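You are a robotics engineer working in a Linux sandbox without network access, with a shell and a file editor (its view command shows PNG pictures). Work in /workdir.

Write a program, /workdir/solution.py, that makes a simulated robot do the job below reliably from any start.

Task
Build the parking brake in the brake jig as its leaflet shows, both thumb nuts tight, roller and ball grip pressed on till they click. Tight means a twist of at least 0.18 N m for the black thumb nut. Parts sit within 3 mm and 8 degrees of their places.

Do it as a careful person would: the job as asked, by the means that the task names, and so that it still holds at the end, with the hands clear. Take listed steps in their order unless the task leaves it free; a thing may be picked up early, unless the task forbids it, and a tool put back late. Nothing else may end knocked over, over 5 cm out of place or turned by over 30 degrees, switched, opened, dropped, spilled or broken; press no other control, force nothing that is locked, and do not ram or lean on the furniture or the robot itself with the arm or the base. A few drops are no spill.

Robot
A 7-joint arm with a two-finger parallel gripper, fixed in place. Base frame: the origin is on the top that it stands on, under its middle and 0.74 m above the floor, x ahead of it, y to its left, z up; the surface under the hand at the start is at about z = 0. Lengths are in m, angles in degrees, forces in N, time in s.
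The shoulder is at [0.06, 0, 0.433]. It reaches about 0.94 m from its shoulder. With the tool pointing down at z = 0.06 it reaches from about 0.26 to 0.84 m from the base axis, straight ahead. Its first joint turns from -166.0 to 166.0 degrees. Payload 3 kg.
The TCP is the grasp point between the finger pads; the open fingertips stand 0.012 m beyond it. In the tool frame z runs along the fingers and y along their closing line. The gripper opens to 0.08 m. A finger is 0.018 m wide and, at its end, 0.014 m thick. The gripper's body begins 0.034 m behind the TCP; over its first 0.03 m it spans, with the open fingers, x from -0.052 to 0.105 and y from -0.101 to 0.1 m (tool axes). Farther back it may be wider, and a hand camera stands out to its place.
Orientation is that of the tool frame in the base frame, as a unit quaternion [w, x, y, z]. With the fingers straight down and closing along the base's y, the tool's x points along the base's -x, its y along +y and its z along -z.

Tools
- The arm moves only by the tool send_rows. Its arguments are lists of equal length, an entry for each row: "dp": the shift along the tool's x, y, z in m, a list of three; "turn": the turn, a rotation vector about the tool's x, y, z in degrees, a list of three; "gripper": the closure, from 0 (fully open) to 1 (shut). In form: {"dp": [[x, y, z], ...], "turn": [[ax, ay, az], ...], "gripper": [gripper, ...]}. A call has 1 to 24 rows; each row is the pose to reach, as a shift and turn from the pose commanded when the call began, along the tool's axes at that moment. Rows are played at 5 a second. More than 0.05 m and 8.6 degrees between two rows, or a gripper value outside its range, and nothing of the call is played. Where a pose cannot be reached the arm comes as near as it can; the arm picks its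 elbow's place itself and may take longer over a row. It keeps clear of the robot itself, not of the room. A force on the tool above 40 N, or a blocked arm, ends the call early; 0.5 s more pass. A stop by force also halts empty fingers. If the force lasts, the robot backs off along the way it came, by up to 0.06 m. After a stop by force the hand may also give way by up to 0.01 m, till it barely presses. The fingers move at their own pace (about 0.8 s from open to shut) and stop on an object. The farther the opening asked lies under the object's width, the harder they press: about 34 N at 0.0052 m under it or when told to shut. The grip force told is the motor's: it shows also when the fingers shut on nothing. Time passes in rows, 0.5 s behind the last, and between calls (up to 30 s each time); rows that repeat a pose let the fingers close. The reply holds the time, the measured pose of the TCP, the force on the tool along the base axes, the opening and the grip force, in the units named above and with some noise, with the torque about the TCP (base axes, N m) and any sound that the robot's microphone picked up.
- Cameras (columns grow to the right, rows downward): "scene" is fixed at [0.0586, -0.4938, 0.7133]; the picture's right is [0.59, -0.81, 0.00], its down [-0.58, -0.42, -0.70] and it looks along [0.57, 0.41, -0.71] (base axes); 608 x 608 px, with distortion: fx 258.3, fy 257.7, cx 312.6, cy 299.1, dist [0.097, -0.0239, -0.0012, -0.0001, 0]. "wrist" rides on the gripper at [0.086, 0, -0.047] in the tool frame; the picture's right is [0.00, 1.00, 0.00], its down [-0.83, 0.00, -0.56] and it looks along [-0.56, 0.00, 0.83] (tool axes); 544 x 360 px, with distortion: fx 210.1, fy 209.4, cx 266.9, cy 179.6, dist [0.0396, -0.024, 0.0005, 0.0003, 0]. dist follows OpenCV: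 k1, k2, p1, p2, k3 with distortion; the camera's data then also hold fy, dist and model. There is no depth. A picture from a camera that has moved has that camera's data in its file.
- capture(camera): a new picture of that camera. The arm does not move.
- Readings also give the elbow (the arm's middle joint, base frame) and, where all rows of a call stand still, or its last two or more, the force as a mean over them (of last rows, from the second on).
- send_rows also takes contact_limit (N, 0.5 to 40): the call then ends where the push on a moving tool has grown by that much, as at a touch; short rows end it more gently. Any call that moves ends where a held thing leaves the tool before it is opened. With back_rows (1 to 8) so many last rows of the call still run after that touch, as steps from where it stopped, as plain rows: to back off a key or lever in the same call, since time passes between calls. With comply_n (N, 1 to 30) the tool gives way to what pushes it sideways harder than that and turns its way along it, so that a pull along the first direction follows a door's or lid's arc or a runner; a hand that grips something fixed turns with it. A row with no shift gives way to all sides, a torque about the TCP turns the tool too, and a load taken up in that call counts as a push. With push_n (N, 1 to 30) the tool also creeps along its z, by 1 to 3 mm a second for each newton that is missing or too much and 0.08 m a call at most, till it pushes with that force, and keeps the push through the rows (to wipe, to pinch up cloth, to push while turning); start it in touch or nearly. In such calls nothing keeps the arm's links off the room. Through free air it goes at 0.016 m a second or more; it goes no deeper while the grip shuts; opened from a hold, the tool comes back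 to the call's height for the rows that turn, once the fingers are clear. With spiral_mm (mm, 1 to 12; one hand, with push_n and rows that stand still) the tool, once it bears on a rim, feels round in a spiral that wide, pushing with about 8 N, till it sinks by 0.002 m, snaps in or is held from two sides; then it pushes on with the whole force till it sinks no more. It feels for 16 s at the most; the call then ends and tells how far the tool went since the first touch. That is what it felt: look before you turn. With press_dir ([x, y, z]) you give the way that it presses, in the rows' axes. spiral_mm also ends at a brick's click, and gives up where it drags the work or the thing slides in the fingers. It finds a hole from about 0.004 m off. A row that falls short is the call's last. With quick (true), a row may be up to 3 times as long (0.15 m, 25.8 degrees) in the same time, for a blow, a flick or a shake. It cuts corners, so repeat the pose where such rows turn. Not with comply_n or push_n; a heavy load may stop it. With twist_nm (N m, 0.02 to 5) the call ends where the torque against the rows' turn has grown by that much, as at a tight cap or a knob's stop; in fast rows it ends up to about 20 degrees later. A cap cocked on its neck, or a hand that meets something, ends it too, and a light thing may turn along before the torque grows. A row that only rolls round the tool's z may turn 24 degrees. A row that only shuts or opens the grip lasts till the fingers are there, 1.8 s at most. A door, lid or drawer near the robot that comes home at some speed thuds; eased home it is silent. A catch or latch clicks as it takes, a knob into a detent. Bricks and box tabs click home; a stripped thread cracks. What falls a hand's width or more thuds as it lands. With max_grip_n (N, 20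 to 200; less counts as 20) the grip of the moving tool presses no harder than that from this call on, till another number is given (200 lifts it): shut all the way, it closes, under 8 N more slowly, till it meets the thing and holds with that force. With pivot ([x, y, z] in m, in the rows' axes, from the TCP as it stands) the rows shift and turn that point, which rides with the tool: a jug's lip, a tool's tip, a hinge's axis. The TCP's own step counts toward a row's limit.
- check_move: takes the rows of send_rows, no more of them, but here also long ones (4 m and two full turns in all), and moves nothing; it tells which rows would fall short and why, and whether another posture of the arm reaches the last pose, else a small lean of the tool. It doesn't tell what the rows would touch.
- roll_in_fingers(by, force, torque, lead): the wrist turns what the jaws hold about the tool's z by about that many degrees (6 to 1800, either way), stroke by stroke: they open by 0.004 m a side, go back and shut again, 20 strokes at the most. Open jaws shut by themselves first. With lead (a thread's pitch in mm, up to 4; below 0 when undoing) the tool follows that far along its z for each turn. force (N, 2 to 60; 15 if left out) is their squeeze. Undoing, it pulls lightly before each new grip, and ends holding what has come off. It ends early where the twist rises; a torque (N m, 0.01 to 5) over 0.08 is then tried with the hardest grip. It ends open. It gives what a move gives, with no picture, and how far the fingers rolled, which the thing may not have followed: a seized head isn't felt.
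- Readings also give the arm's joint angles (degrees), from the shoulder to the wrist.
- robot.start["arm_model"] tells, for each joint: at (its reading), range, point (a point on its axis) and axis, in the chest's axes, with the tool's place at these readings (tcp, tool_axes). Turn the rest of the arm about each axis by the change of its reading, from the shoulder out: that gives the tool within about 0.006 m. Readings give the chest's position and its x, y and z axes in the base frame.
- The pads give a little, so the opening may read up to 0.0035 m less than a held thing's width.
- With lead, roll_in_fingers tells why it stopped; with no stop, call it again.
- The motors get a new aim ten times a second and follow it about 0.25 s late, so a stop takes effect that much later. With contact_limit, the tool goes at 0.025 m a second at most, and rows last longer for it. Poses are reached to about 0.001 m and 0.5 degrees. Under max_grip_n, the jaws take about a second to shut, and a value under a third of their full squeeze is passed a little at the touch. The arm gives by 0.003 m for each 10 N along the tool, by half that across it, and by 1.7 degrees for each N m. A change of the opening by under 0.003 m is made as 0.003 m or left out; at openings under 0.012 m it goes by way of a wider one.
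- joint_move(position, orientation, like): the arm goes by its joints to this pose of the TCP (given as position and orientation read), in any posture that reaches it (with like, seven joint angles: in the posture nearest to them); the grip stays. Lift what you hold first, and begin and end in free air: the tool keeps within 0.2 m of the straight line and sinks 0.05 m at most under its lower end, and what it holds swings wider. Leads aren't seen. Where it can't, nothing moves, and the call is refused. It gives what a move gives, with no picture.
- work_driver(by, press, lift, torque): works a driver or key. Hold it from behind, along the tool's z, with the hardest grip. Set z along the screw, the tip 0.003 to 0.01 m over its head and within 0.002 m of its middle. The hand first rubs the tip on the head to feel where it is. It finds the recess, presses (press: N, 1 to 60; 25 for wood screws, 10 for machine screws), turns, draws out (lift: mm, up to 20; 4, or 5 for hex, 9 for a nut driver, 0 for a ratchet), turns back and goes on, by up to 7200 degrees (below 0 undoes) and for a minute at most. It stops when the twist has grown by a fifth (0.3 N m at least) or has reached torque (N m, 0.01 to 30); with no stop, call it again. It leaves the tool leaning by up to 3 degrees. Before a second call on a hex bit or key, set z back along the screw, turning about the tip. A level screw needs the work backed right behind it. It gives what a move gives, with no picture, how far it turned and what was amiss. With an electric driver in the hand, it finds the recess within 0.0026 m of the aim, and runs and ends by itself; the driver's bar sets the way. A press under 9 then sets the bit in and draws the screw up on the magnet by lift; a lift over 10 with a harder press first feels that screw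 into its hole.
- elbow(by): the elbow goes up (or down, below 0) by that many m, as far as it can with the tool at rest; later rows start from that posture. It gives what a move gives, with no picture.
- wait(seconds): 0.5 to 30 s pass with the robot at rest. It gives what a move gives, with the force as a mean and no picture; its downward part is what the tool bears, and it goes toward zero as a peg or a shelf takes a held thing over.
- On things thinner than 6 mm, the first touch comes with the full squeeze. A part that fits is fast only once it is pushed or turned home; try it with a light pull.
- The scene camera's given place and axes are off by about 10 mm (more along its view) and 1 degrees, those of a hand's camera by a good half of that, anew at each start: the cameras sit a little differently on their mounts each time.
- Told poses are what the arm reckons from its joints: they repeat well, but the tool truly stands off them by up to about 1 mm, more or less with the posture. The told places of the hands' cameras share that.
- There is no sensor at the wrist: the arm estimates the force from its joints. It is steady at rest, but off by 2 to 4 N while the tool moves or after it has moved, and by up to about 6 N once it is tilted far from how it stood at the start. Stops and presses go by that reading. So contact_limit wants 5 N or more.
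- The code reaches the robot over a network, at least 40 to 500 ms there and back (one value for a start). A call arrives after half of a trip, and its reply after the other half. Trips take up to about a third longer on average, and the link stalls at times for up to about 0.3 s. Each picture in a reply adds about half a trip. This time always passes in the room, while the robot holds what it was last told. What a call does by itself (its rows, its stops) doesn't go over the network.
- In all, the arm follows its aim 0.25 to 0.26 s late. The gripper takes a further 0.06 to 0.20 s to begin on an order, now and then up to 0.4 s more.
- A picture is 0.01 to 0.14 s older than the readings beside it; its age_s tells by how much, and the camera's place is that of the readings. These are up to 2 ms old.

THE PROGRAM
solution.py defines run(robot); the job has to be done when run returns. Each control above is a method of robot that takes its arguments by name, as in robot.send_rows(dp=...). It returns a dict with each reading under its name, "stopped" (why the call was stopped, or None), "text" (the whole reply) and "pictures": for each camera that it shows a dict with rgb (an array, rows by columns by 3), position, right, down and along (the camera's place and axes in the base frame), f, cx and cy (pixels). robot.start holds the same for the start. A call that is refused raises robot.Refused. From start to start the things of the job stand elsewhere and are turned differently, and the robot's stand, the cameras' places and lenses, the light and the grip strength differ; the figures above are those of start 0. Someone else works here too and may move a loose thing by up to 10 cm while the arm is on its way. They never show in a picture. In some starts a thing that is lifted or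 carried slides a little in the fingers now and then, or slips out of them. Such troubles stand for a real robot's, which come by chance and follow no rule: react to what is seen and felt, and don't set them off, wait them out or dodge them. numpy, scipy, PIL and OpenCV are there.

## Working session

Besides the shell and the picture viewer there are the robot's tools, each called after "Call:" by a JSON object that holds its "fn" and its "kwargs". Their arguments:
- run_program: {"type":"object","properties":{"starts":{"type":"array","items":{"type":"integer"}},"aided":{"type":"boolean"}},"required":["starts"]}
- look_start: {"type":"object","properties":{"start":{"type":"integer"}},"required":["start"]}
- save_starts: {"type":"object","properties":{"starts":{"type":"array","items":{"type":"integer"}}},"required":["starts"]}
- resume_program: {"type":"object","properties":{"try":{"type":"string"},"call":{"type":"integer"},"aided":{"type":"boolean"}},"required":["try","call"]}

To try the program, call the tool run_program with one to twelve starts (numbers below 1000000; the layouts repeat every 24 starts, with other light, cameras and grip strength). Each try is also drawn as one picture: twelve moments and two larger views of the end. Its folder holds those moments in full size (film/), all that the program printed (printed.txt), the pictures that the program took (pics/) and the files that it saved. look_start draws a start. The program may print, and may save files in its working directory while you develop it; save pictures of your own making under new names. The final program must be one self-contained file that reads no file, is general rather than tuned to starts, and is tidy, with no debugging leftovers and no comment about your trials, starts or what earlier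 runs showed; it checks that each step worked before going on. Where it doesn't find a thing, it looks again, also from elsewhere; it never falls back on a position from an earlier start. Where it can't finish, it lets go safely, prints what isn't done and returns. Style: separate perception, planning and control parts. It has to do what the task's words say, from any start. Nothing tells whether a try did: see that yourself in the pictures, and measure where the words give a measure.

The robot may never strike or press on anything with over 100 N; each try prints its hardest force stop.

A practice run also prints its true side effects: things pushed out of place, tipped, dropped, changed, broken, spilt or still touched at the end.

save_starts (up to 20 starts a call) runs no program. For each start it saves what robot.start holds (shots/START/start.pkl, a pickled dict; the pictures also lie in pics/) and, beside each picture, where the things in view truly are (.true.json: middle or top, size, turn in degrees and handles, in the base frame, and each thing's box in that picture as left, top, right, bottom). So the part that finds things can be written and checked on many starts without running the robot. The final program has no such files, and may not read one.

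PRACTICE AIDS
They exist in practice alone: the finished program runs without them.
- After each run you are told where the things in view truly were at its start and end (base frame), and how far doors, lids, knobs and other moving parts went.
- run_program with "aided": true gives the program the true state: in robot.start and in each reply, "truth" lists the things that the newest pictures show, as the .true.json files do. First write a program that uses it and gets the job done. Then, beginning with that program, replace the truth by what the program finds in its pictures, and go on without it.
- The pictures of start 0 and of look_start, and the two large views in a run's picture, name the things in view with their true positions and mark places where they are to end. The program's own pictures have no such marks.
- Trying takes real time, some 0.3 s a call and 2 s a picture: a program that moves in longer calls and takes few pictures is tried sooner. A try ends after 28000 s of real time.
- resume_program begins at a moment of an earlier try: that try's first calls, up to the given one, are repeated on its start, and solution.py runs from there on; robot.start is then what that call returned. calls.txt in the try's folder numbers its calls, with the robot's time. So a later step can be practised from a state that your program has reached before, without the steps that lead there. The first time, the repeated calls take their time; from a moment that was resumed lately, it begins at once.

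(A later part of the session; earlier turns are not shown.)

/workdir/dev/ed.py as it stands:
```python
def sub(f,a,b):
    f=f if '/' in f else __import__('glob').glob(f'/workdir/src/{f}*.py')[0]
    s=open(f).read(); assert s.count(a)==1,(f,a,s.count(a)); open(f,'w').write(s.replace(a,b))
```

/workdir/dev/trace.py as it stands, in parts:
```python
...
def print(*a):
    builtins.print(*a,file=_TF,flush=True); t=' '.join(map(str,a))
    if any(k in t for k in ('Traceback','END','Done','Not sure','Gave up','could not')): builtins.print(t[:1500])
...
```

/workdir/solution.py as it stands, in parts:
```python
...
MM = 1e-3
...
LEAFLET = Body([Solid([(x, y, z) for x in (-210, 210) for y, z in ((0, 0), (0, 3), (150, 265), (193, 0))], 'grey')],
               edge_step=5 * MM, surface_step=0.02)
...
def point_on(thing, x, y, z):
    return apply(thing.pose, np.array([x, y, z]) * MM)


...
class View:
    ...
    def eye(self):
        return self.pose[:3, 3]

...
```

```bash
cd /workdir; ls src dev runs | head -150; cat dev/mk.sh; grep -n "SECOND_BOARD\|COLLAR_PEGS" src/*.py
```

```text
dev:
_all.py
ba.py
ba1.pkl
ba1.py
ba1_keep.pkl
ba2.py
ba2b.py
ba3.py
ba_014_start5.pkl
ba_015_start12.pkl
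boards.pkl
cal.pkl
calls.py
ctx.sh
drop.py
drops.pkl
e1.py
e2.py
e3.py
e4.py
e5.py
e6.py
e7.py
e8.py
e9.py
ed.py
fake.py
fit0.py
jig.pkl
jig2.pkl
jig3.pkl
lib.py
lib0.py
m1.py
m2.py
m3.py
m4.py
m5.py
m6.py
m7.py
mk.sh
o1.txt
o2.txt
o3.txt
old_kinematics.txt
p1.py
p10.py
p2.py
p3.py
p4.py
p5.py
p6.py
p7.py
p8.py
p9.py
plan_draw.py
r1.sh
res.py
s1.py
s2.py
s3.py
s4.py
s5.py
s6.py
s7.py
s8.py
short.py
stats.pkl
t1.py
t10.py
t11.py
t12.py
t13.py
t14.py
t15.py
t16.py
t17.py
t18.py
t19.py
t2.py
t20.py
t21.py
t22.py
t23.py
t24.py
t25.py
t26.py
t27.py
t28.py
t29.py
t3.py
t30.py
t31.py
t32.py
t33.py
t34.py
t35.py
t36.py
t37.py
t38.py
t39.py
t4.py
t40.py
t41.py
t42.py
t43.py
t44.py
t45.py
t46.py
t47.py
t48.py
t5.py
t50.py
t51.py
t52.py
t53.py
t54.py
t6.py
t7.py
t8.py
t9.py
trace.py
util.py
v
v1.py
w24.pkl
w25.pkl
w26.pkl
w27.pkl
w28.pkl
w29.pkl
w30.pkl
w31.pkl
w32.pkl
w33.pkl
w34.pkl
w35.pkl
w36.pkl
w37.pkl
w38.pkl
w39.pkl
w40.pkl
w41.pkl
w42.pkl
w43.pkl
w44.pkl
w45.pkl
w46.pkl
w47.pkl
#!/bin/bash
# mk.sh main.py : build solution.py from src + a dev main
cd /workdir; cat src/*.py "$@" > solution.py; python3 -c "import ast;ast.parse(open('solution.py').read())"
src/b1_shapes.py:23:SECOND_BOARD = Body(
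src/b1_shapes.py:154:    Furnishing('second board', SECOND_BOARD, 'wood', plate_probes(94.5, 114.5, 10)),
src/f1_eyes.py:145:            seeds = [point_on(self.world.boards[1], *peg) for peg in COLLAR_PEGS] + seeds
```

```bash
cd /workdir; cat src/b1_shapes.py; cat src/f1_eyes.py
```

```text
# ======================================================================================================================
# Shapes (mm). A part's z is up when it is built in; the jig's x runs along its label and its y towards the leaflet.
# ======================================================================================================================

STUD_PITCH, LINK_PITCH = 56, 46.6
JIG_PLATE = box((-97.7, 97.7), (-86.7, 86.7), (0, 14), 'green')
JIG = Body(
    [JIG_PLATE, box((-70.4, 0.3), (-71.3, -58.5), (13.9, 14.15), 'grey')]
    + [pin(x, y, 4.9, 14, 23.2, 'grey', 1.65, 3.3) for x, y in
       ((-26.3, -1.7), (-8, -14.5), (2, 24.5), (36, -14.5), (67.5, 5))]
    + [pin(x, y, 4.05, 14, 33.4, 'grey', 1.55, 3.1) for x, y in
       ((-72.05, 40.75), (-54.35, 61.9), (44.5, -54.5), (71.6, -49.75))]
    + [pin(x, y, 8.1, 14, 25, 'grey') for x, y in ((-80.8, 66.2), (60.5, -65.8))]
    + [pin(x, y, 5.1, 14, 14.8, 'black') for x in (-89, 89) for y in (-78, 78)], edge_step=1.6 * MM)

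BOARD_PLATE = box((-94.5, 94.5), (-114.5, 114.5), (0, 10), 'wood')
FIRST_BOARD = Body(
    [BOARD_PLATE] + [box((x - 4, x + 4), (y - 16, y + 16), (10, 18), 'wood') for x, y in
                     ((-63.5, 88), (36, 88), (-49.5, 23), (8, 23))]
    + [pin(66, y, r, 10, top, 'grey') for y in (-32, -87) for r, top in ((6, 18), (3, 23))], edge_step=3 * MM)
SECOND_BOARD = Body(
    [BOARD_PLATE] + [box((x - 4, x + 4), ys, (10, 18), 'wood') for x in (16, 44) for ys in ((-42.5, 12), (-108, -76))]
    + [pin(x, y, r, 10, top, 'grey') for x, y, foot in
       ((-65, 88, 6), (-5, 88, 6), (62, 85, 6), (-68, 28, 9), (-67.5, -33, 6), (-67.5, -89, 6))
       for r, top in ((foot, 18), (3, 23))], edge_step=3 * MM)
LEAFLET = Body([Solid([(x, y, z) for x in (-210, 210) for y, z in ((0, 0), (0, 3), (150, 265), (193, 0))], 'grey')],
               edge_step=5 * MM, surface_step=0.02)

# The bench's fixtures and the wall, in the jig's frame, and the robot's own stand, in the base frame.
FIXTURES = Body([box((250, 668), (142, 520), (0, 104)), box((-547, -333), (158, 432), (0, 14)),
                 box((-550, -326), (171, 206), (0, 212)), box((-528, -352), (206, 375), (0, 105)),
                 box((-900, -600), (-100, 520), (0, 270)),
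                 box((468, 700), (-112, 132), (0, 30)), box((490, 700), (-112, 132), (0, 95)),
                 box((-900, 900), (515, 600), (0, 1500))], edge_step=0.5, surface_step=0.04)
STAND = Body([box((-200, 151), (-133, 219), (72, 104)), pin(0, 0, 130, 0, 72, None), pin(-140, 205, 45, 104, 1200, None),
              pin(60, 0, 78, 104, 250, None, 20, 90), box((-90, 60), (-95, 95), (104, 200)),
              pin(60, 0, 62, 250, 520, None)], edge_step=0.5, surface_step=0.02)

# The hand, in the tool frame. The finger is the one on the +y side, shut.
PALM = Body([Solid([(sx * x, sy * y, z) for sx in (-1, 1) for sy in (-1, 1)
                    for x, y, z in ((19, 94, -34), (22, 102, -42), (24, 104, -78), (32, 100, -105), (32, 45, -126))], None),
             box((-52, 30), (-18, 18), (-110, -46)),
             Solid([(x, y, z) for y in (-16, 16) for x, z in
                    ((72, -66), (99, -50), (116, -72), (90, -90), (30, -110), (30, -95))], None)],
            edge_step=0.05, surface_step=9 * MM)
FINGER = Body([box((-9, 9), (0, 14.5), (-6, 12)),
               Solid([(sx * x, y, z) for sx in (-1, 1) for x, y, z in
                      ((9, 0, -6), (9, 15, -3), (10.5, 26, -24), (10.5, 26, -36), (10.5, 2, -36))], None)],
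              edge_step=1.2 * MM, surface_step=4 * MM)
CAMERA = pose((0.0857, 0, -0.0477), turn(EY, -34.2) @ turn(EZ, 90))
DOWN = np.diag([-1.0, 1.0, -1.0])


def fingers(tool, gap):
    return [(FINGER, tool @ flat_pose(0, side * gap / 2, 0, 90 - 90 * side)) for side in (1, -1)]


def bores(xs, radius, top, material):
    return [bore(x, 0, radius, 0, top, material) for x in xs]


MOUNT = Body([slab([(0, 0, 14), (STUD_PITCH, 0, 14)], 0, 7.6, 'black'), box((30.1, 61.9), (0, 49.9), (0, 7.6), 'black'),
              box((30.1, 61.9), (14.2, 49.9), (7.6, 33.5), 'black')]
             + [pin(x, 0, 3.9, 7.6, 36, 'black') for x in (0, STUD_PITCH)]
             + [pin(x, 0, 3.95, 36, 49.8, 'grey', 0.9, 3) for x in (0, STUD_PITCH)])
BUSH = Body([pin(0, 0, 9.9, 0, 3.1, 'orange', bevel=0.8), pin(0, 0, 5.8, 3.1, 13.6, 'orange')]
            + bores([0], 4, 13.6, 'orange'))
LEVER = Body([pin(0, 0, 12, 0, 9.8, 'blue'), slab([(28, 0, 9), (-95, 0, 9)], 0, 9.8, 'blue'),
              pin(28, 0, 2.5, 9.8, 20.5, 'grey', 0.5, 1), pin(-95, 0, 3.55, 9.8, 24, 'grey', 0.5, 1)]
             + bores([0], 6.35, 9.8, 'blue'))
SHOE_ARM = Body([pin(0, 0, 12, 0, 9.8, 'grey'), slab([(0, 0, 9), (72, 0, 9)], 0, 9.8, 'grey'),
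                 pin(40, 0, 2.5, 9.8, 20.5, 'grey', 0.5, 1), pin(72, 0, 4.9, 9.8, 46, 'grey', 0.5, 1)]
                + bores([0], 6.35, 9.8, 'grey'), shiny=True)
LINK = Body([slab([(0, 0, 8), (LINK_PITCH, 0, 8)], 0, 6.8, 'orange')] + bores([0, LINK_PITCH], 3.3, 6.8, 'orange'))
COLLAR = Body([pin(0, 0, 8.9, 0, 10.7, 'grey')] + bores([0], 4.1, 10.7, 'grey'))
COVER = Body([slab([(0, 0, 13), (STUD_PITCH, 0, 13), (STUD_PITCH / 2, -18, 11)], 0, 5.7, 'grey')]
             + bores([0, STUD_PITCH], 4.3, 5.7, 'grey'), shiny=True)
NUT = Body([pin(0, 0, 12.8, 6, 15.3, 'black'), pin(0, 0, 7.8, 0, 6, 'black')] + bores([0], 4.2, 15.3, 'black'))
ROLLER = Body([pin(0, 0, 11, 0, 45.5, 'black')])
BALL = Body([sphere(21.1, 15.7, 'red'), pin(0, 0, 9, 0, 12, 'red')])


class Kind:
    """A sort of part: its body, its main colour, how it mostly rests, and points within it and on its skin."""

    def __init__(self, name, body, material, rest=np.eye(3), round_=False, flips=()):
        self.name, self.body, self.material, self.rest, self.round = name, body, material, rest, round_
        self.flips = [np.eye(4)] + [nudged(np.eye(4), np.r_[0, 0, 0, np.pi * axis], body.centre) for axis in flips]
        self.grid = Grid(body.corners.min(0) - 4 * MM, body.corners.max(0) + 5 * MM, 1 * MM)
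        self.skin = body.surface[::1 + len(body.surface) // 60]
        points = np.random.default_rng(0).permutation(self.grid.points.reshape(-1, 3))[:8000]
        depth = np.min([solid.distance(points) for solid in body.solids if solid.material == material], axis=0)
        self.inside = points[np.abs(depth + 1.5 * MM) < 0.9 * MM][:80]

    @cached_property
    def distances(self):
        return np.stack([self.body.distance(layer) for layer in self.grid.points]).astype(np.float32)

    @cached_property
    def faces(self):
        """Points all over the skin, and the ways that they face."""
        skin = np.abs(self.distances) < 0.5 * MM
        normals = unit(np.stack(np.gradient(self.distances), -1)[skin])
        points = self.grid.points[skin] - self.distances[skin][:, None] * normals
        return np.random.default_rng(0).permutation(np.stack([points, normals], 1))[:1500].swapaxes(0, 1)

    def likenesses(self, frame, step=15):
        """The poses in which the part is just as it is in this one."""
        frames = frame @ np.array(self.flips)
        if not self.round:
            return frames
        return np.array([frame @ flat_pose(0, 0, 0, np.degrees(np.arctan2(frame[2, 1], frame[2, 0])) + spin)
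                         for frame in frames for spin in range(0, 360, step)])

    def likeness_near(self, frame, other):
        """The likeness of a pose that is turned least from another pose."""
        frame = min(self.likenesses(frame), key=lambda likeness: apart(likeness, other)[1])
        return pose(frame[:3, 3], align(other[:3, 2], frame[:3, 2]) @ other[:3, :3]) if self.round else frame


class Furnishing:
    """A sort of thing that stands level, with points just inside and just outside of its main colour."""
    round = False

    def __init__(self, name, body, material, probes):
        self.name, self.body, self.material, (self.inside, self.outside) = name, body, material, probes


def frame_of_points(xs, ys, z, inset):
    """Points along a rectangle, drawn in by inset (mm)."""
    xs, ys = (np.linspace(low + inset, high - inset, 9) for low, high in (xs, ys))
    return np.array([(x, y, z) for x in xs for y in ys if x in xs[[0, -1]] or y in ys[[0, -1]]]) * MM


def plate_probes(half_x, half_y, top, blanks=()):
    xs, ys = (-half_x, half_x), (-half_y, half_y)
    return (np.vstack([frame_of_points(xs, ys, top, inset) for inset in (5, 22)]),
            np.vstack([frame_of_points(xs, ys, top, -7), np.reshape(blanks, (-1, 3)) * MM]))


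def leaflet_probes():
    def border(inset):
        sides = [(side * (210 - inset), 0.492 * up, 0.87 * up) for side in (-1, 1) for up in range(10, 130, 15)]
        return np.array(sides + [(x, 0.7 * inset, max(0, 1.2 * inset)) for x in range(-200, 201, 20)]) * MM
    return np.vstack([border(6), border(20)]), border(-12)


ON_ITS_SIDE = turn(EY, 90)
KINDS = {kind.name: kind for kind in (
    Furnishing('jig', JIG, 'green', plate_probes(97.7, 86.7, 14, [(x, -65, 14) for x in range(-67, 0, 6)])),
    Furnishing('first board', FIRST_BOARD, 'wood', plate_probes(94.5, 114.5, 10)),
    Furnishing('second board', SECOND_BOARD, 'wood', plate_probes(94.5, 114.5, 10)),
    Furnishing('leaflet', LEAFLET, 'grey', leaflet_probes()),
    Kind('mount', MOUNT, 'black'), Kind('bush', BUSH, 'orange', round_=True), Kind('lever', LEVER, 'blue'),
    Kind('shoe arm', SHOE_ARM, 'grey'), Kind('link', LINK, 'orange', flips=(EX, EY, EZ)),
    Kind('collar', COLLAR, 'grey', round_=True, flips=(EY,)), Kind('cover', COVER, 'grey', flips=(EY,)),
    Kind('thumb nut', NUT, 'black', round_=True),
    Kind('roller', ROLLER, 'black', ON_ITS_SIDE, True), Kind('ball grip', BALL, 'red', ON_ITS_SIDE, True))}


# ======================================================================================================================
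# Control: moving about and looking
# ======================================================================================================================

class Station:
    """The robot at its bench: it moves about safely and keeps the world up to date from its pictures."""
    BENCH = (-0.52, 0.47), (-0.4, 0.32)
    CLOSE = (0.18, 0.21, 0.25), (30, 40, 20, 5, 52)
    PLAIN, SURE, DOUBTFUL = 0.8, 0.65, 0.17

    def __init__(self, robot):
        self.arm, self.pilot, self.world = Arm(robot), Pilot(robot.start), World()
        self.bench, self.camera, self.mounting, self.pictures, self.spots = None, CAMERA, np.eye(4), 0, None
        self.held, self.held_at, self.trail = None, None, []

    def room(self, *without, floor=0.0):
        return Room(self.world.shapes(without + (self.held,)), floor)

    def go(self, joints, room=None):
        """Takes the arm to a posture; tells whether there was a free way."""
        arm, room, load = self.arm, room or self.room(), self.held and (self.held.body, self.held_at)
        for longest in (0.9, 0.3):
            way = self.pilot.route(room, arm.joints, joints, arm.gap, load, self.trail)
            try:
                for goal in way or ():
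                    self.trail = self.trail[-3:] + [arm.joints]
                    count = int(np.ceil(max(self.pilot.travel(arm.joints, goal) / longest, 1)))
                    for posture in np.linspace(arm.joints, goal, count + 1)[1:]:
                        arm.swing(self.pilot.kinematics.tool(posture), posture)
                return way is not None
            except Refusal:
                self.back_off()
        return False

    def back_off(self):
        """Takes the hand up a little, and towards the middle of the arm's reach."""
        outward = self.arm.aim[:3, 3] * (1, 1, 0)
        for step in (0.03 * EZ, np.clip(0.5 - np.linalg.norm(outward), -0.04, 0.04) * unit(outward)):
            self.arm.line(shifted(self.arm.aim, step), 4 * MM, contact_limit=12)

    def view(self):
        self.arm.rest()
        picture = self.arm.picture()
        if self.bench is None:
            self.bench = bench_colour(picture['rgb'])
        self.pictures += 1
        self.camera = blend(self.camera, inverse(self.arm.tool) @ told_pose(picture), 1 / self.pictures)
        view = View(picture, self.bench, self.mounting, self.camera)
        view.hand = fingers(view.tool, self.arm.gap)
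        return view

    def look(self, target, distances, leans, count=1, earlier=(), subject=None, side=None):
        """Up to count views of the target, from directions well apart or else from the side given. Where there is
        a subject, it has to show."""
        room, views = self.room(floor=0.06), []
        joints, eyes, costs = self.pilot.viewpoints(room, target, distances, leans, self.arm.gap)
        if len(joints) < 3 * count:
            joints, eyes, costs = self.pilot.viewpoints(room, target, distances + (distances[-1] + 0.04,),
                                                        leans + (46, 60), self.arm.gap)
        room = self.room(floor=np.clip(self.arm.aim[2, 3] - 0.03, 0, 0.06))
        if side is not None:
            costs += 40 * (1 - unit(eyes - target) @ side)
        points = target[None] if subject is None else apply(subject.pose, subject.kind.inside[:20])
        for body, frame in self.world.shapes([subject] + (self.world.parts if subject is None else [])):
            for k, eye in enumerate(eyes):
                local = apply(inverse(frame), points), apply(inverse(frame), eye)
                if (subject or body in (STAND, FIXTURES, LEAFLET)) and body.may_block(*local):
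                    costs[k] += 5 * body.blocks(*local).mean()
        for _ in range(count + 5):
            if len(views) == count or not np.any(costs < np.inf):
                break
            alike = sum(np.maximum(0, 1 - np.linalg.norm(unit(eyes - target) - unit(view.eye - target), axis=1) / 0.9)
                        for view in [*earlier, *views])
            best = np.argmin(costs + 0.5 * self.pilot.travel(joints, self.arm.joints) + 10 * alike)
            costs[best] = np.inf
            if self.go(joints[best], room):
                views.append(self.view())
        return views

    def find_jig(self):
        """Finds the jig from high above, then measures it and the hand camera's seat from closer by."""
        world = self.world
        for bearing in (13, -25, 50, -60, 90):
            views = self.look(turn(EZ, bearing) @ (0.43, 0, 0), (0.52,), (0, 8, -8))
            score, frame = find_flat(world.jig.kind, views, (), flat_pose(0, 0, 0, bearing), (0.15, 0.75), (-0.5, 0.5),
                                     (-180, 180), 25000) if views else (0, None)
            if score > 0.45:
                break
        else:
            raise Trouble('the jig was not found')
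        world.jig.pose = frame
        world.leaflet.pose = frame @ flat_pose(-0.04, 0.17, 0)
        views += self.look(frame[:3, 3], (0.24, 0.3), (30, 40, 20), 4)
        views += self.look(frame[:3, 3], (0.22, 0.28), (10, 0), 2, views)
        seen_at = [find_flat(world.jig.kind, [view], (), frame, (-0.025, 0.025), (-0.025, 0.025), (-3, 3), 300)[1]
                   for view in views]
        world.jig.pose, self.mounting = calibrate(views, frame, self.mounting, (6, 6, 4, 4, 3, 3, 2, 2, 1.5, 1, 1, 1), seen_at)
        return views

    def survey(self):
        """Views that cover the whole bench round the jig."""
        stops = [(x, y) for y, xs in ((0.13, (-0.36, -0.18, 0, 0.18, 0.36)), (-0.03, (0.36, 0.18, -0.18, -0.36)),
                                      (-0.19, (-0.3, -0.1, 0.1, 0.3))) for x in xs]
        return [view for x, y in stops
                for view in self.look(apply(self.world.jig.pose, (x, y, 0.01)), (0.28, 0.33), (10, 25, 0, 35))]

    def take_stock(self):
        """Finds the jig, the leaflet, the boards and the parts."""
        world = self.world
        views = self.find_jig()[1:] + self.survey()
        near = [view for view in views if np.linalg.norm(view.eye - world.jig.centre) < 0.45]
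        world.jig.pose, self.mounting = calibrate(near, world.jig.pose, self.mounting, (2, 1.5, 1, 1, 1))
        for view in views:
            view.pose = view.told @ self.mounting
        self.find_flat(world.leaflet, views, world.jig.pose, (-0.2, 0.12), (0.15, 0.36), (-15, 15))
        for board, xs in zip(world.boards, ((-0.38, -0.15), (0.15, 0.34))):
            self.find_flat(board, views, world.jig.pose, xs, (-0.2, 0.15), (-45, 45))
        self.spots = bare_bench(views, world.jig.pose)
        for part in world.parts:
            self.find(part, views, world.jig.pose, *self.BENCH)
        for part in world.parts:
            if part.pose is None:
                self.find_again(part)
        return True

    def find_flat(self, thing, views, frame, xs, ys, yaws):
        known = self.world.shapes([thing])
        score, found = find_flat(thing.kind, views, known, frame, xs, ys, yaws, 1200)
        if score > 0.35:
            thing.pose = Fit([(thing.body, found)], views, known, FLAT_SLACK).pose

    def close_ups(self, point, views):
        """So many more views of the point that three show it from close by."""
        around = point + 0.02 * np.array([EX, -EX, EY, -EY])
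        close = [view for view in views if np.linalg.norm(view.eye - point) < 0.215 and view.sees(around).all()]
        return self.look(point, *self.CLOSE, max(1, 3 - len(close)), close)

    def find(self, part, views, frame, xs, ys):
        """Seeks a part in a region of the frame's plane, adding close views of the likely places to those given."""
        part.pose, known = None, self.world.shapes([part])
        seeds, guesses, best = find_seeds(part.kind, views, known, frame, xs, ys, 8), [], None
        if part.name == 'collar' and self.world.boards[1].pose is not None:
            seeds = [point_on(self.world.boards[1], *peg) for peg in COLLAR_PEGS] + seeds
        for seed in seeds:
            if not any(guess.rank > self.PLAIN for guess in guesses):
                guesses += filter(None, [PoseSearch(part.kind, views, known, seed).best()])
        for guess in sorted(guesses, key=lambda sighting: -sighting.rank)[:3]:
            if guess.rank > (0.5 * best.rank if best else 0.04) and not (best and best.rank > self.SURE):
                centre = apply(guess.pose, part.body.centre)
                views += self.close_ups(centre, views)
                sighting = PoseSearch(part.kind, views, known, centre).best(guess.pose)
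                best = max(filter(None, (best, sighting)), key=lambda sighting: sighting.rank, default=None)
        return self.accept(part, best)

    def accept(self, part, sighting):
        if sighting is None or sighting.score < self.DOUBTFUL:
            return False
        part.pose = max(sighting.pose @ np.array(part.kind.flips), key=lambda frame: frame[2, 2])
        return True

    def find_again(self, part, near=None):
        """Seeks a part that is not where it was: round that place first, then all over the bench."""
        part.pose = None
        if near is not None:
            views = self.look(near * (1, 1, 0), (0.27, 0.32), (20, 30, 10), 4)
            for board in self.world.boards:
                if board.pose is not None and np.linalg.norm(board.centre - near) < 0.2:
                    self.find_flat(board, views, board.pose, (-0.12, 0.12), (-0.12, 0.12), (-35, 35))
            if self.find(part, views, flat_pose(*near[:2], 0), (-0.17, 0.17), (-0.17, 0.17)):
                return
        self.find(part, self.survey() + self.look(self.world.jig.centre, (0.26,), (25, 10), 3), self.world.jig.pose, *self.BENCH)

    def inspect(self, part):
        """Looks closely at a loose part and what lies round it, and seeks what has gone."""
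        for _ in range(3):
            if part.pose is None:
                break
            views, centre = self.look(part.centre, *self.CLOSE, 3, subject=part), part.centre
            gone = [other for other in self.world.loose() if other is not part
                    and np.linalg.norm(other.centre - centre) < 0.18 and has_gone(other, views, self.world.shapes([other]))]
            there = self.accept(part, PoseSearch(part.kind, views, self.world.shapes([part] + gone), centre).confirm(part.pose))
            if there and part.name == 'roller':
                self.tell_ends(part, views)
            for other in gone + ([] if there else [part]):
                self.find_again(other, other.centre)
            if there:
                return
        raise Trouble(f'the {part.name} was not found')

    def tell_ends(self, roller, views):
        """Turns the roller's pose round if its bore opens at what was taken for its top."""
        known = self.world.shapes([roller])
        for end, side in enumerate((-roller.pose[:3, 2], roller.pose[:3, 2])):
            if side[2] > -0.3 and bore_signs(roller.pose, views, known)[end] is None:
                views += self.look(roller.centre, (0.19, 0.22), (55, 45, 20), subject=roller, side=side)
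        foot, top = (0.12 if sign is None else sign for sign in bore_signs(roller.pose, views, known))
        if top > foot:
            roller.pose = roller.pose @ nudged(np.eye(4), np.r_[0, 0, 0, np.pi * EX], ROLLER.centre)

    def follow(self, views, others, disturbed=False):
        """Notes from views of the jig where the built parts sit; gives the last view's motion (see register)."""
        motions = [register(view, self.world.assembly(), others) for view in views]
        follow_assembly(self.world, views, others, disturbed)
        return motions[-1]
```

```bash
cd /workdir; cat dev/trace.py dev/e7.py dev/ed.py; df -h /workdir | tail -1; free -m
```

```text
# ---------------------------------------------------------------- dev tracing
import pickle, time, base64, zlib
np.set_printoptions(suppress=True, linewidth=200, precision=2)
TN={'mount':'studded brake mount','bush':'flanged bronze bush','lever':'long blue brake lever','shoe arm':'silver shoe arm','link':'orange toggle link','collar':'white nylon collar','cover':'grey brake cover','thumb nut':'black thumb nut','roller':'fluted shoe roller','ball grip':'red ball grip','first board':'first brake kitting board','second board':'second brake kitting board','leaflet':'brake leaflet'}
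import builtins
_TF=open('trace.txt','w'); BRIEF=[]
def print(*a):
    builtins.print(*a,file=_TF,flush=True); t=' '.join(map(str,a))
    if any(k in t for k in ('Traceback','END','Done','Not sure','Gave up','could not')): builtins.print(t[:1500])
class Spy:
    def __init__(s, robot, n=0):
        s.r, s.n, s.start, s.Refused, s.truth, s.loud = robot, n, robot.start, robot.Refused, {}, False
    def __getattr__(s, name):
        def call(**a):
            s.n += 1
            try: r = getattr(s.r, name)(**a)
            except s.Refused as e:
                print(f"!! #{s.n} refused {name} {e} from {LOG['calls'][-1]['r'].get('joint angles')} to {np.round(a.get('like',0))}"); raise
            LOG['calls'].append(dict(n=s.n,name=name,a=a,r={k:v for k,v in r.items() if k not in ('pictures','truth')}))
            if name == 'capture': s.truth = r.get('truth') or []
            elif r.get('stopped') or s.loud or name == 'roll_in_fingers' or 'spiral_mm' in a or 'heard' in r['text']:
                extra = ' / '.join(l for l in r['text'].split('\n') if l.split(':')[0] not in ('time','position','orientation','force','moment','finger_gap','gripper_force','joint angles','elbow','chest position','chest axes','truth'))
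                print(f"    #{s.n} {name} {({k:v for k,v in a.items() if k not in ('dp','turn','gripper','position','orientation','like','press_dir')})} p{np.array(r['position'])*1000} F{np.array(r['force'])} M{np.array(r['moment'])} gap{r['finger_gap']*1000:.1f} {extra.replace('the force on the tool changed by as much as was asked; the commanded pose now lies on the row','touch').replace("joints allow a turn about the tool's z of",'turn')[:400]}")
            return r
        return call
def fmt(T): return f"{T[:3,3]*1000} rv{turn_vector(T[:3,:3]).round(1)}"
def state_of(job):
    S=job.station; w=job.world; things=[w.jig,w.leaflet]+w.boards+w.parts
    return dict(poses=[t.pose for t in things],seats=[w.parts.index(s.part) if s.part else None for s in w.seats],aim=job.arm.aim,askew=job.handler.askew,bench=S.bench,mounting=S.mounting,camera=S.camera,spots=S.spots,held=w.parts.index(S.held) if S.held else None,held_at=S.held_at,width=job.handler.width,closure=job.arm.closure)
def restore(job,d):
    S=job.station; w=job.world
    for t,p in zip([w.jig,w.leaflet]+w.boards+w.parts,d['poses']): t.pose=p
    for s,k in zip(w.seats,d['seats']): s.part=None if k is None else w.parts[k]
    job.arm.aim,job.handler.askew=d['aim'],d['askew']
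    S.bench,S.mounting,S.spots,S.held_at,job.handler.width,job.arm.closure=d['bench'],d['mounting'],d['spots'],d['held_at'],d['width'],d['closure']
    S.held=None if d['held'] is None else w.parts[d['held']]
    S.camera,S.pictures=d.get("camera",CAMERA),100
LOG=dict(views=[],states={},calls=[])
def traced(robot, n=0):
    spy=Spy(robot,n); job=Job(spy); S=job.station; tags=[]; g=globals()
    def wrap(obj,name,note=None,after=None,save=False):
        f=getattr(obj,name)
        def w(*a,**k):
            label=f"{name} {' '.join(getattr(x,'name','') for x in a if hasattr(x,'name'))}"
            if save: LOG['states'][spy.n]=state_of(job)
            if note: print(f"{'  '*min(len(tags),1)}#{spy.n} t{S.arm.reading['time']:.0f} cpu{time.process_time():.0f} {label}")
            tags.append(label)
            try: r=f(*a,**k)
            finally: tags.pop()
            if after: after(r,*a)
            return r
        setattr(obj,name,w)
    def terr(part):
        ts=[t for t in spy.truth if t['name']==TN[part.name]]
        if not ts or part.pose is None: return ''
        t=min(ts,key=lambda t:np.linalg.norm(part.centre-t['centre'])); return f"err{(part.centre-t['centre'])*1000} tilt {angle_between(part.pose[:3,2],EZ):.0f}/{t['tilt']}"
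    def on_view(v): LOG['views'].append(dict(n=spy.n,tags=list(tags),gap=S.arm.gap,tool=S.arm.tool,truth=spy.truth,state={k:x for k,x in state_of(job).items() if k!='spots'}))
    wrap(S,'view',after=on_view)
    wrap(S,'accept',after=lambda r,p,s: print(f"    {'saw' if r else 'MISSED'} {p.name} score {s.score if s else 0:.2f}/{s.merit if s else 0:.2f} {'' if not r else (apply(inverse(job.world.jig.pose),p.centre)*1000).round()} {terr(p)}"))
    for n_ in ('take_stock','find_again'): wrap(S,n_,True)
    wrap(S,'inspect'); wrap(S,'tell_ends')
    wrap(job,'build_in',True,save=True); wrap(job,'recover',True)
    wrap(job,'check',after=lambda r,p,s: print(f"    built {p.name} {fmt(inverse(p.kind.likeness_near(s.pose,p.pose))@p.pose)} {terr(p)}"))
    H=job.handler
    wrap(H,'take',True,save=True); wrap(H,'put_aside',True,save=True); wrap(H,'put_on',True,save=True)
    wrap(H,'line_up'); wrap(H,'slide_on',after=lambda r,T,*a: print(f"    slide_on {r} off {(S.arm.tool[:3,3]-T[:3,3])*1000} F{S.arm.force}"))
    wrap(H.planner,'taking',after=lambda r,*a: print(f"    grip {'PINCH '*r.pinch}lean {lean_of(r.reach.tool):.0f} ways {len(r.reach.way)} {len(r.way_out)} w {r.width*1000:.1f} cost {r.reach.cost:.1f} q{r.reach.joints.round()}" if r else '    NO GRIP'))
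    f0=g['seen_in_hand']
    def sih(kind,view,held_at):
        r,sw=f0(kind,view,held_at); d=inverse(view.tool)@r.pose; c=kind.body.centre
        print(f"    #{spy.n} in hand share {r.share:.2f} {'SWUNG ' if sw else ''}moved {(apply(d,c)-apply(held_at,c))*1000} rv{turn_vector(d[:3,:3]@held_at[:3,:3].T).round(1)} gap {S.arm.gap*1000:.1f}"); return r,sw
    g['seen_in_hand']=sih
    def on_follow(r,*a):
        J=job.world.jig.pose; offs=' '.join(f"{s.name[:5]}{(inverse(s.pose)@s.part.pose)[:2,3]*1000}{yaw_of(inverse(s.pose)@s.part.pose):.1f}" for s in job.world.seats if s.part and s.name in ('mount','lever','shoe arm'))
        print(f"      view off {(apply(r,J[:3,3])-J[:3,3])*1000} rv{turn_vector(r[:3,:3])} {offs}")
    wrap(S,'follow',after=on_follow)
    wrap(H,'sight',after=lambda r,p: print(f"    sight {(apply(r[0],p.centre)-p.centre)*1000} {terr(p)}"))
    fs=g['sits_at']
    def sa(kind,goal,views,others):
        r=fs(kind,goal,views,others); fit=Fit([(kind.body,goal)],views,others,(0.05*MM,0.05*MM,3*MM,1e-4,1e-4,1e-4) if kind.round else (5*MM,)*3+(0.2,)*3,play=.2*MM)
        print(f"      sits {kind.name} {r} share {fit.share:.2f} shown {fit.shown:.1f} {fmt(inverse(goal)@fit.pose)}"); return r
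    g['sits_at']=sa
    wrap(job,'look_over',True,save=True); wrap(H,'screw_on',True,save=True); wrap(H,'press_on',True,save=True)
    return job,spy
def finish():
    pickle.dump(LOG,open('log.pkl','wb')); import resource; print('END cpu',round(time.process_time()),'MB',resource.getrusage(0).ru_maxrss//1024)
_run=run
def run(robot):
    global Job
    job,spy=traced(robot); keep=Job; Job=lambda r: job
    try: _run(robot)
    except Exception:
        import traceback; print(traceback.format_exc()[-1500:])
    Job=keep; LOG['states'][spy.n]=state_of(job); print('END',spy.n,'t',job.arm.reading['time']); finish()
def sub(f,a,b):
    f=f if '/' in f else __import__('glob').glob(f'/workdir/src/{f}*.py')[0]
    s=open(f).read(); assert s.count(a)==1,(f,a,s.count(a)); open(f,'w').write(s.replace(a,b))
/dev/vda        252G  5.2G   76G   7% /
               total        used        free      shared  buff/cache   available
Mem:            3984         374        3464          13         391        3610
Swap:              0           0           0
```

```bash
cd /workdir; python3 - <<'E'
import sys; sys.path.insert(0,'dev')
from ed import sub
sub('b1', """       for r, top in ((foot, 18), (3, 23))], edge_step=3 * MM)
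LEAFLET""", """       for r, top in ((foot, 18), (3, 23))], edge_step=3 * MM)
COLLAR_PEGS = (-67.5, -33, 23), (-67.5, -89, 23)
LEAFLET""")
E
grep -n "def point_on" -A4 src/*.py; dev/mk.sh dev/trace.py dev/e7.py; cd dev; OMP_NUM_THREADS=1 python3 -c "
from lib import *
print(point_on(type('B',(),dict(pose=np.eye(4))),*COLLAR_PEGS[0]))"; python3 -m pyflakes ../solution.py 2>&1 | head; cat t54.py; sed -n 1,200p ../src/c2_search.py | grep -n "def find_seeds" -A32
```

```text
src/b2_seats.py:22:def point_on(thing, x, y, z):
src/b2_seats.py-23-    return apply(thing.pose, np.array([x, y, z]) * MM)
src/b2_seats.py-24-
src/b2_seats.py-25-
src/b2_seats.py-26-def level_pose(origin, towards):
[-0.07 -0.03  0.02]
python3.13: No module named pyflakes
from lib import *
d,k=sys.argv[1],int(sys.argv[2])
G=load_try(d); V=[m for m in G['views'] if m['tags'] and m['tags'][0].startswith('take_stock')]
st=G['states'][min(k for k in G['states'] if k>20)]; w=world_from(st)
for m in V: m['state']['mounting']=st['mounting']
views=[view_of(G,m) for m in V][1:]; tr=[t for m in V for t in m['truth']]
p=w.parts[k]; known=w.shapes(w.parts[k:]); J=inverse(w.jig.pose)
print([ (apply(J,np.array(t['centre']))*1e3).round() for t in tr if t['name']==TN[p.name]][:1], len(views))
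n=max(20,sum(m['state']['poses'][4+k-1] is None for m in V)-1)
for vs in (views[:n],views):
  for sc,s in find_seeds(p.kind,vs,known,w.jig.pose,*Station.BENCH,6):
    S=PoseSearch(p.kind,vs,known,s); b=S.best()
    print(len(vs),round(sc,2),(apply(J,s)*1e3).round(), b and ('%.2f/%.2f worth %.2f'%(b.score,b.merit,b.worth),np.round(err(p.kind,b.pose,tr))),[v.meta['n'] for v in S.views],flush=True)
123:def find_seeds(kind, views, known, frame, xs, ys, count):
124-    """The likeliest places of a part in a region of the frame's plane."""
125-    cell = max(2 * MM, np.sqrt(np.ptp(xs) * np.ptp(ys) / 40000))
126-    grid = np.stack(np.meshgrid(np.arange(*xs, cell), np.arange(*ys, cell)), -1)
127-    points = np.stack([apply(frame, np.dstack([grid, np.full(grid.shape[:2], z * MM)])) for z in (5, 12, 20, 28, 36)])
128-    levels = Evidence(views, kind.material, known)(points.reshape(-1, grid.shape[1], 3)) ** 2
129-    size, seeds = min(kind.body.radius / 2.2, 0.014) / cell, []
130-    levels = np.stack([cv2.GaussianBlur(level, (0, 0), size) - 0.7 * cv2.GaussianBlur(level, (0, 0), 3 * size)
131-                       for level in levels.reshape(points.shape[:3])])
132-    levels[:, STAND.distance(points[0] * (1, 1, 0) + 0.09 * EZ) < 0] = 0
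133-    while len(seeds) < count and levels.max() > 0.06:
134-        seeds.append(points[np.unravel_index(levels.argmax(), levels.shape)])
135-        levels[:, np.linalg.norm(points[0, ..., :2] - seeds[-1][:2], axis=2) < 0.8 * kind.body.radius + 0.006] = 0
136-    return seeds
137-
138-
139-def best_views(views, known, point, count):
140-    """Views that show the point from close by and from directions well apart."""
141-    around = point + 0.012 * np.array([EX, -EX, EY, -EY, EZ])
142-    large = [(body, frame) for body, frame in known if body in (STAND, FIXTURES, LEAFLET)]
143-    rest, chosen = [view for view in views if view.sees(around, large).all()], []
144-    while rest and len(chosen) < count:
145-        chosen.append(min(rest, key=lambda view: np.linalg.norm(view.eye - point) * (
146-            1 + ramp(angle_between(point - view.eye, view.pose[:3, 2]), 30, 60)
147-            + sum(ramp(angle_between(view.eye - point, other.eye - point), 25, 0) for other in chosen))))
148-        rest.remove(chosen[-1])
149-    return chosen
150-
151-
152-class Sighting:
153-    """A part's pose fitted to the edges. Its worth is mostly the fit's share, and a little its being a usual pose."""
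154-
155-    def __init__(self, kind, frame, views, known, level=False):
```

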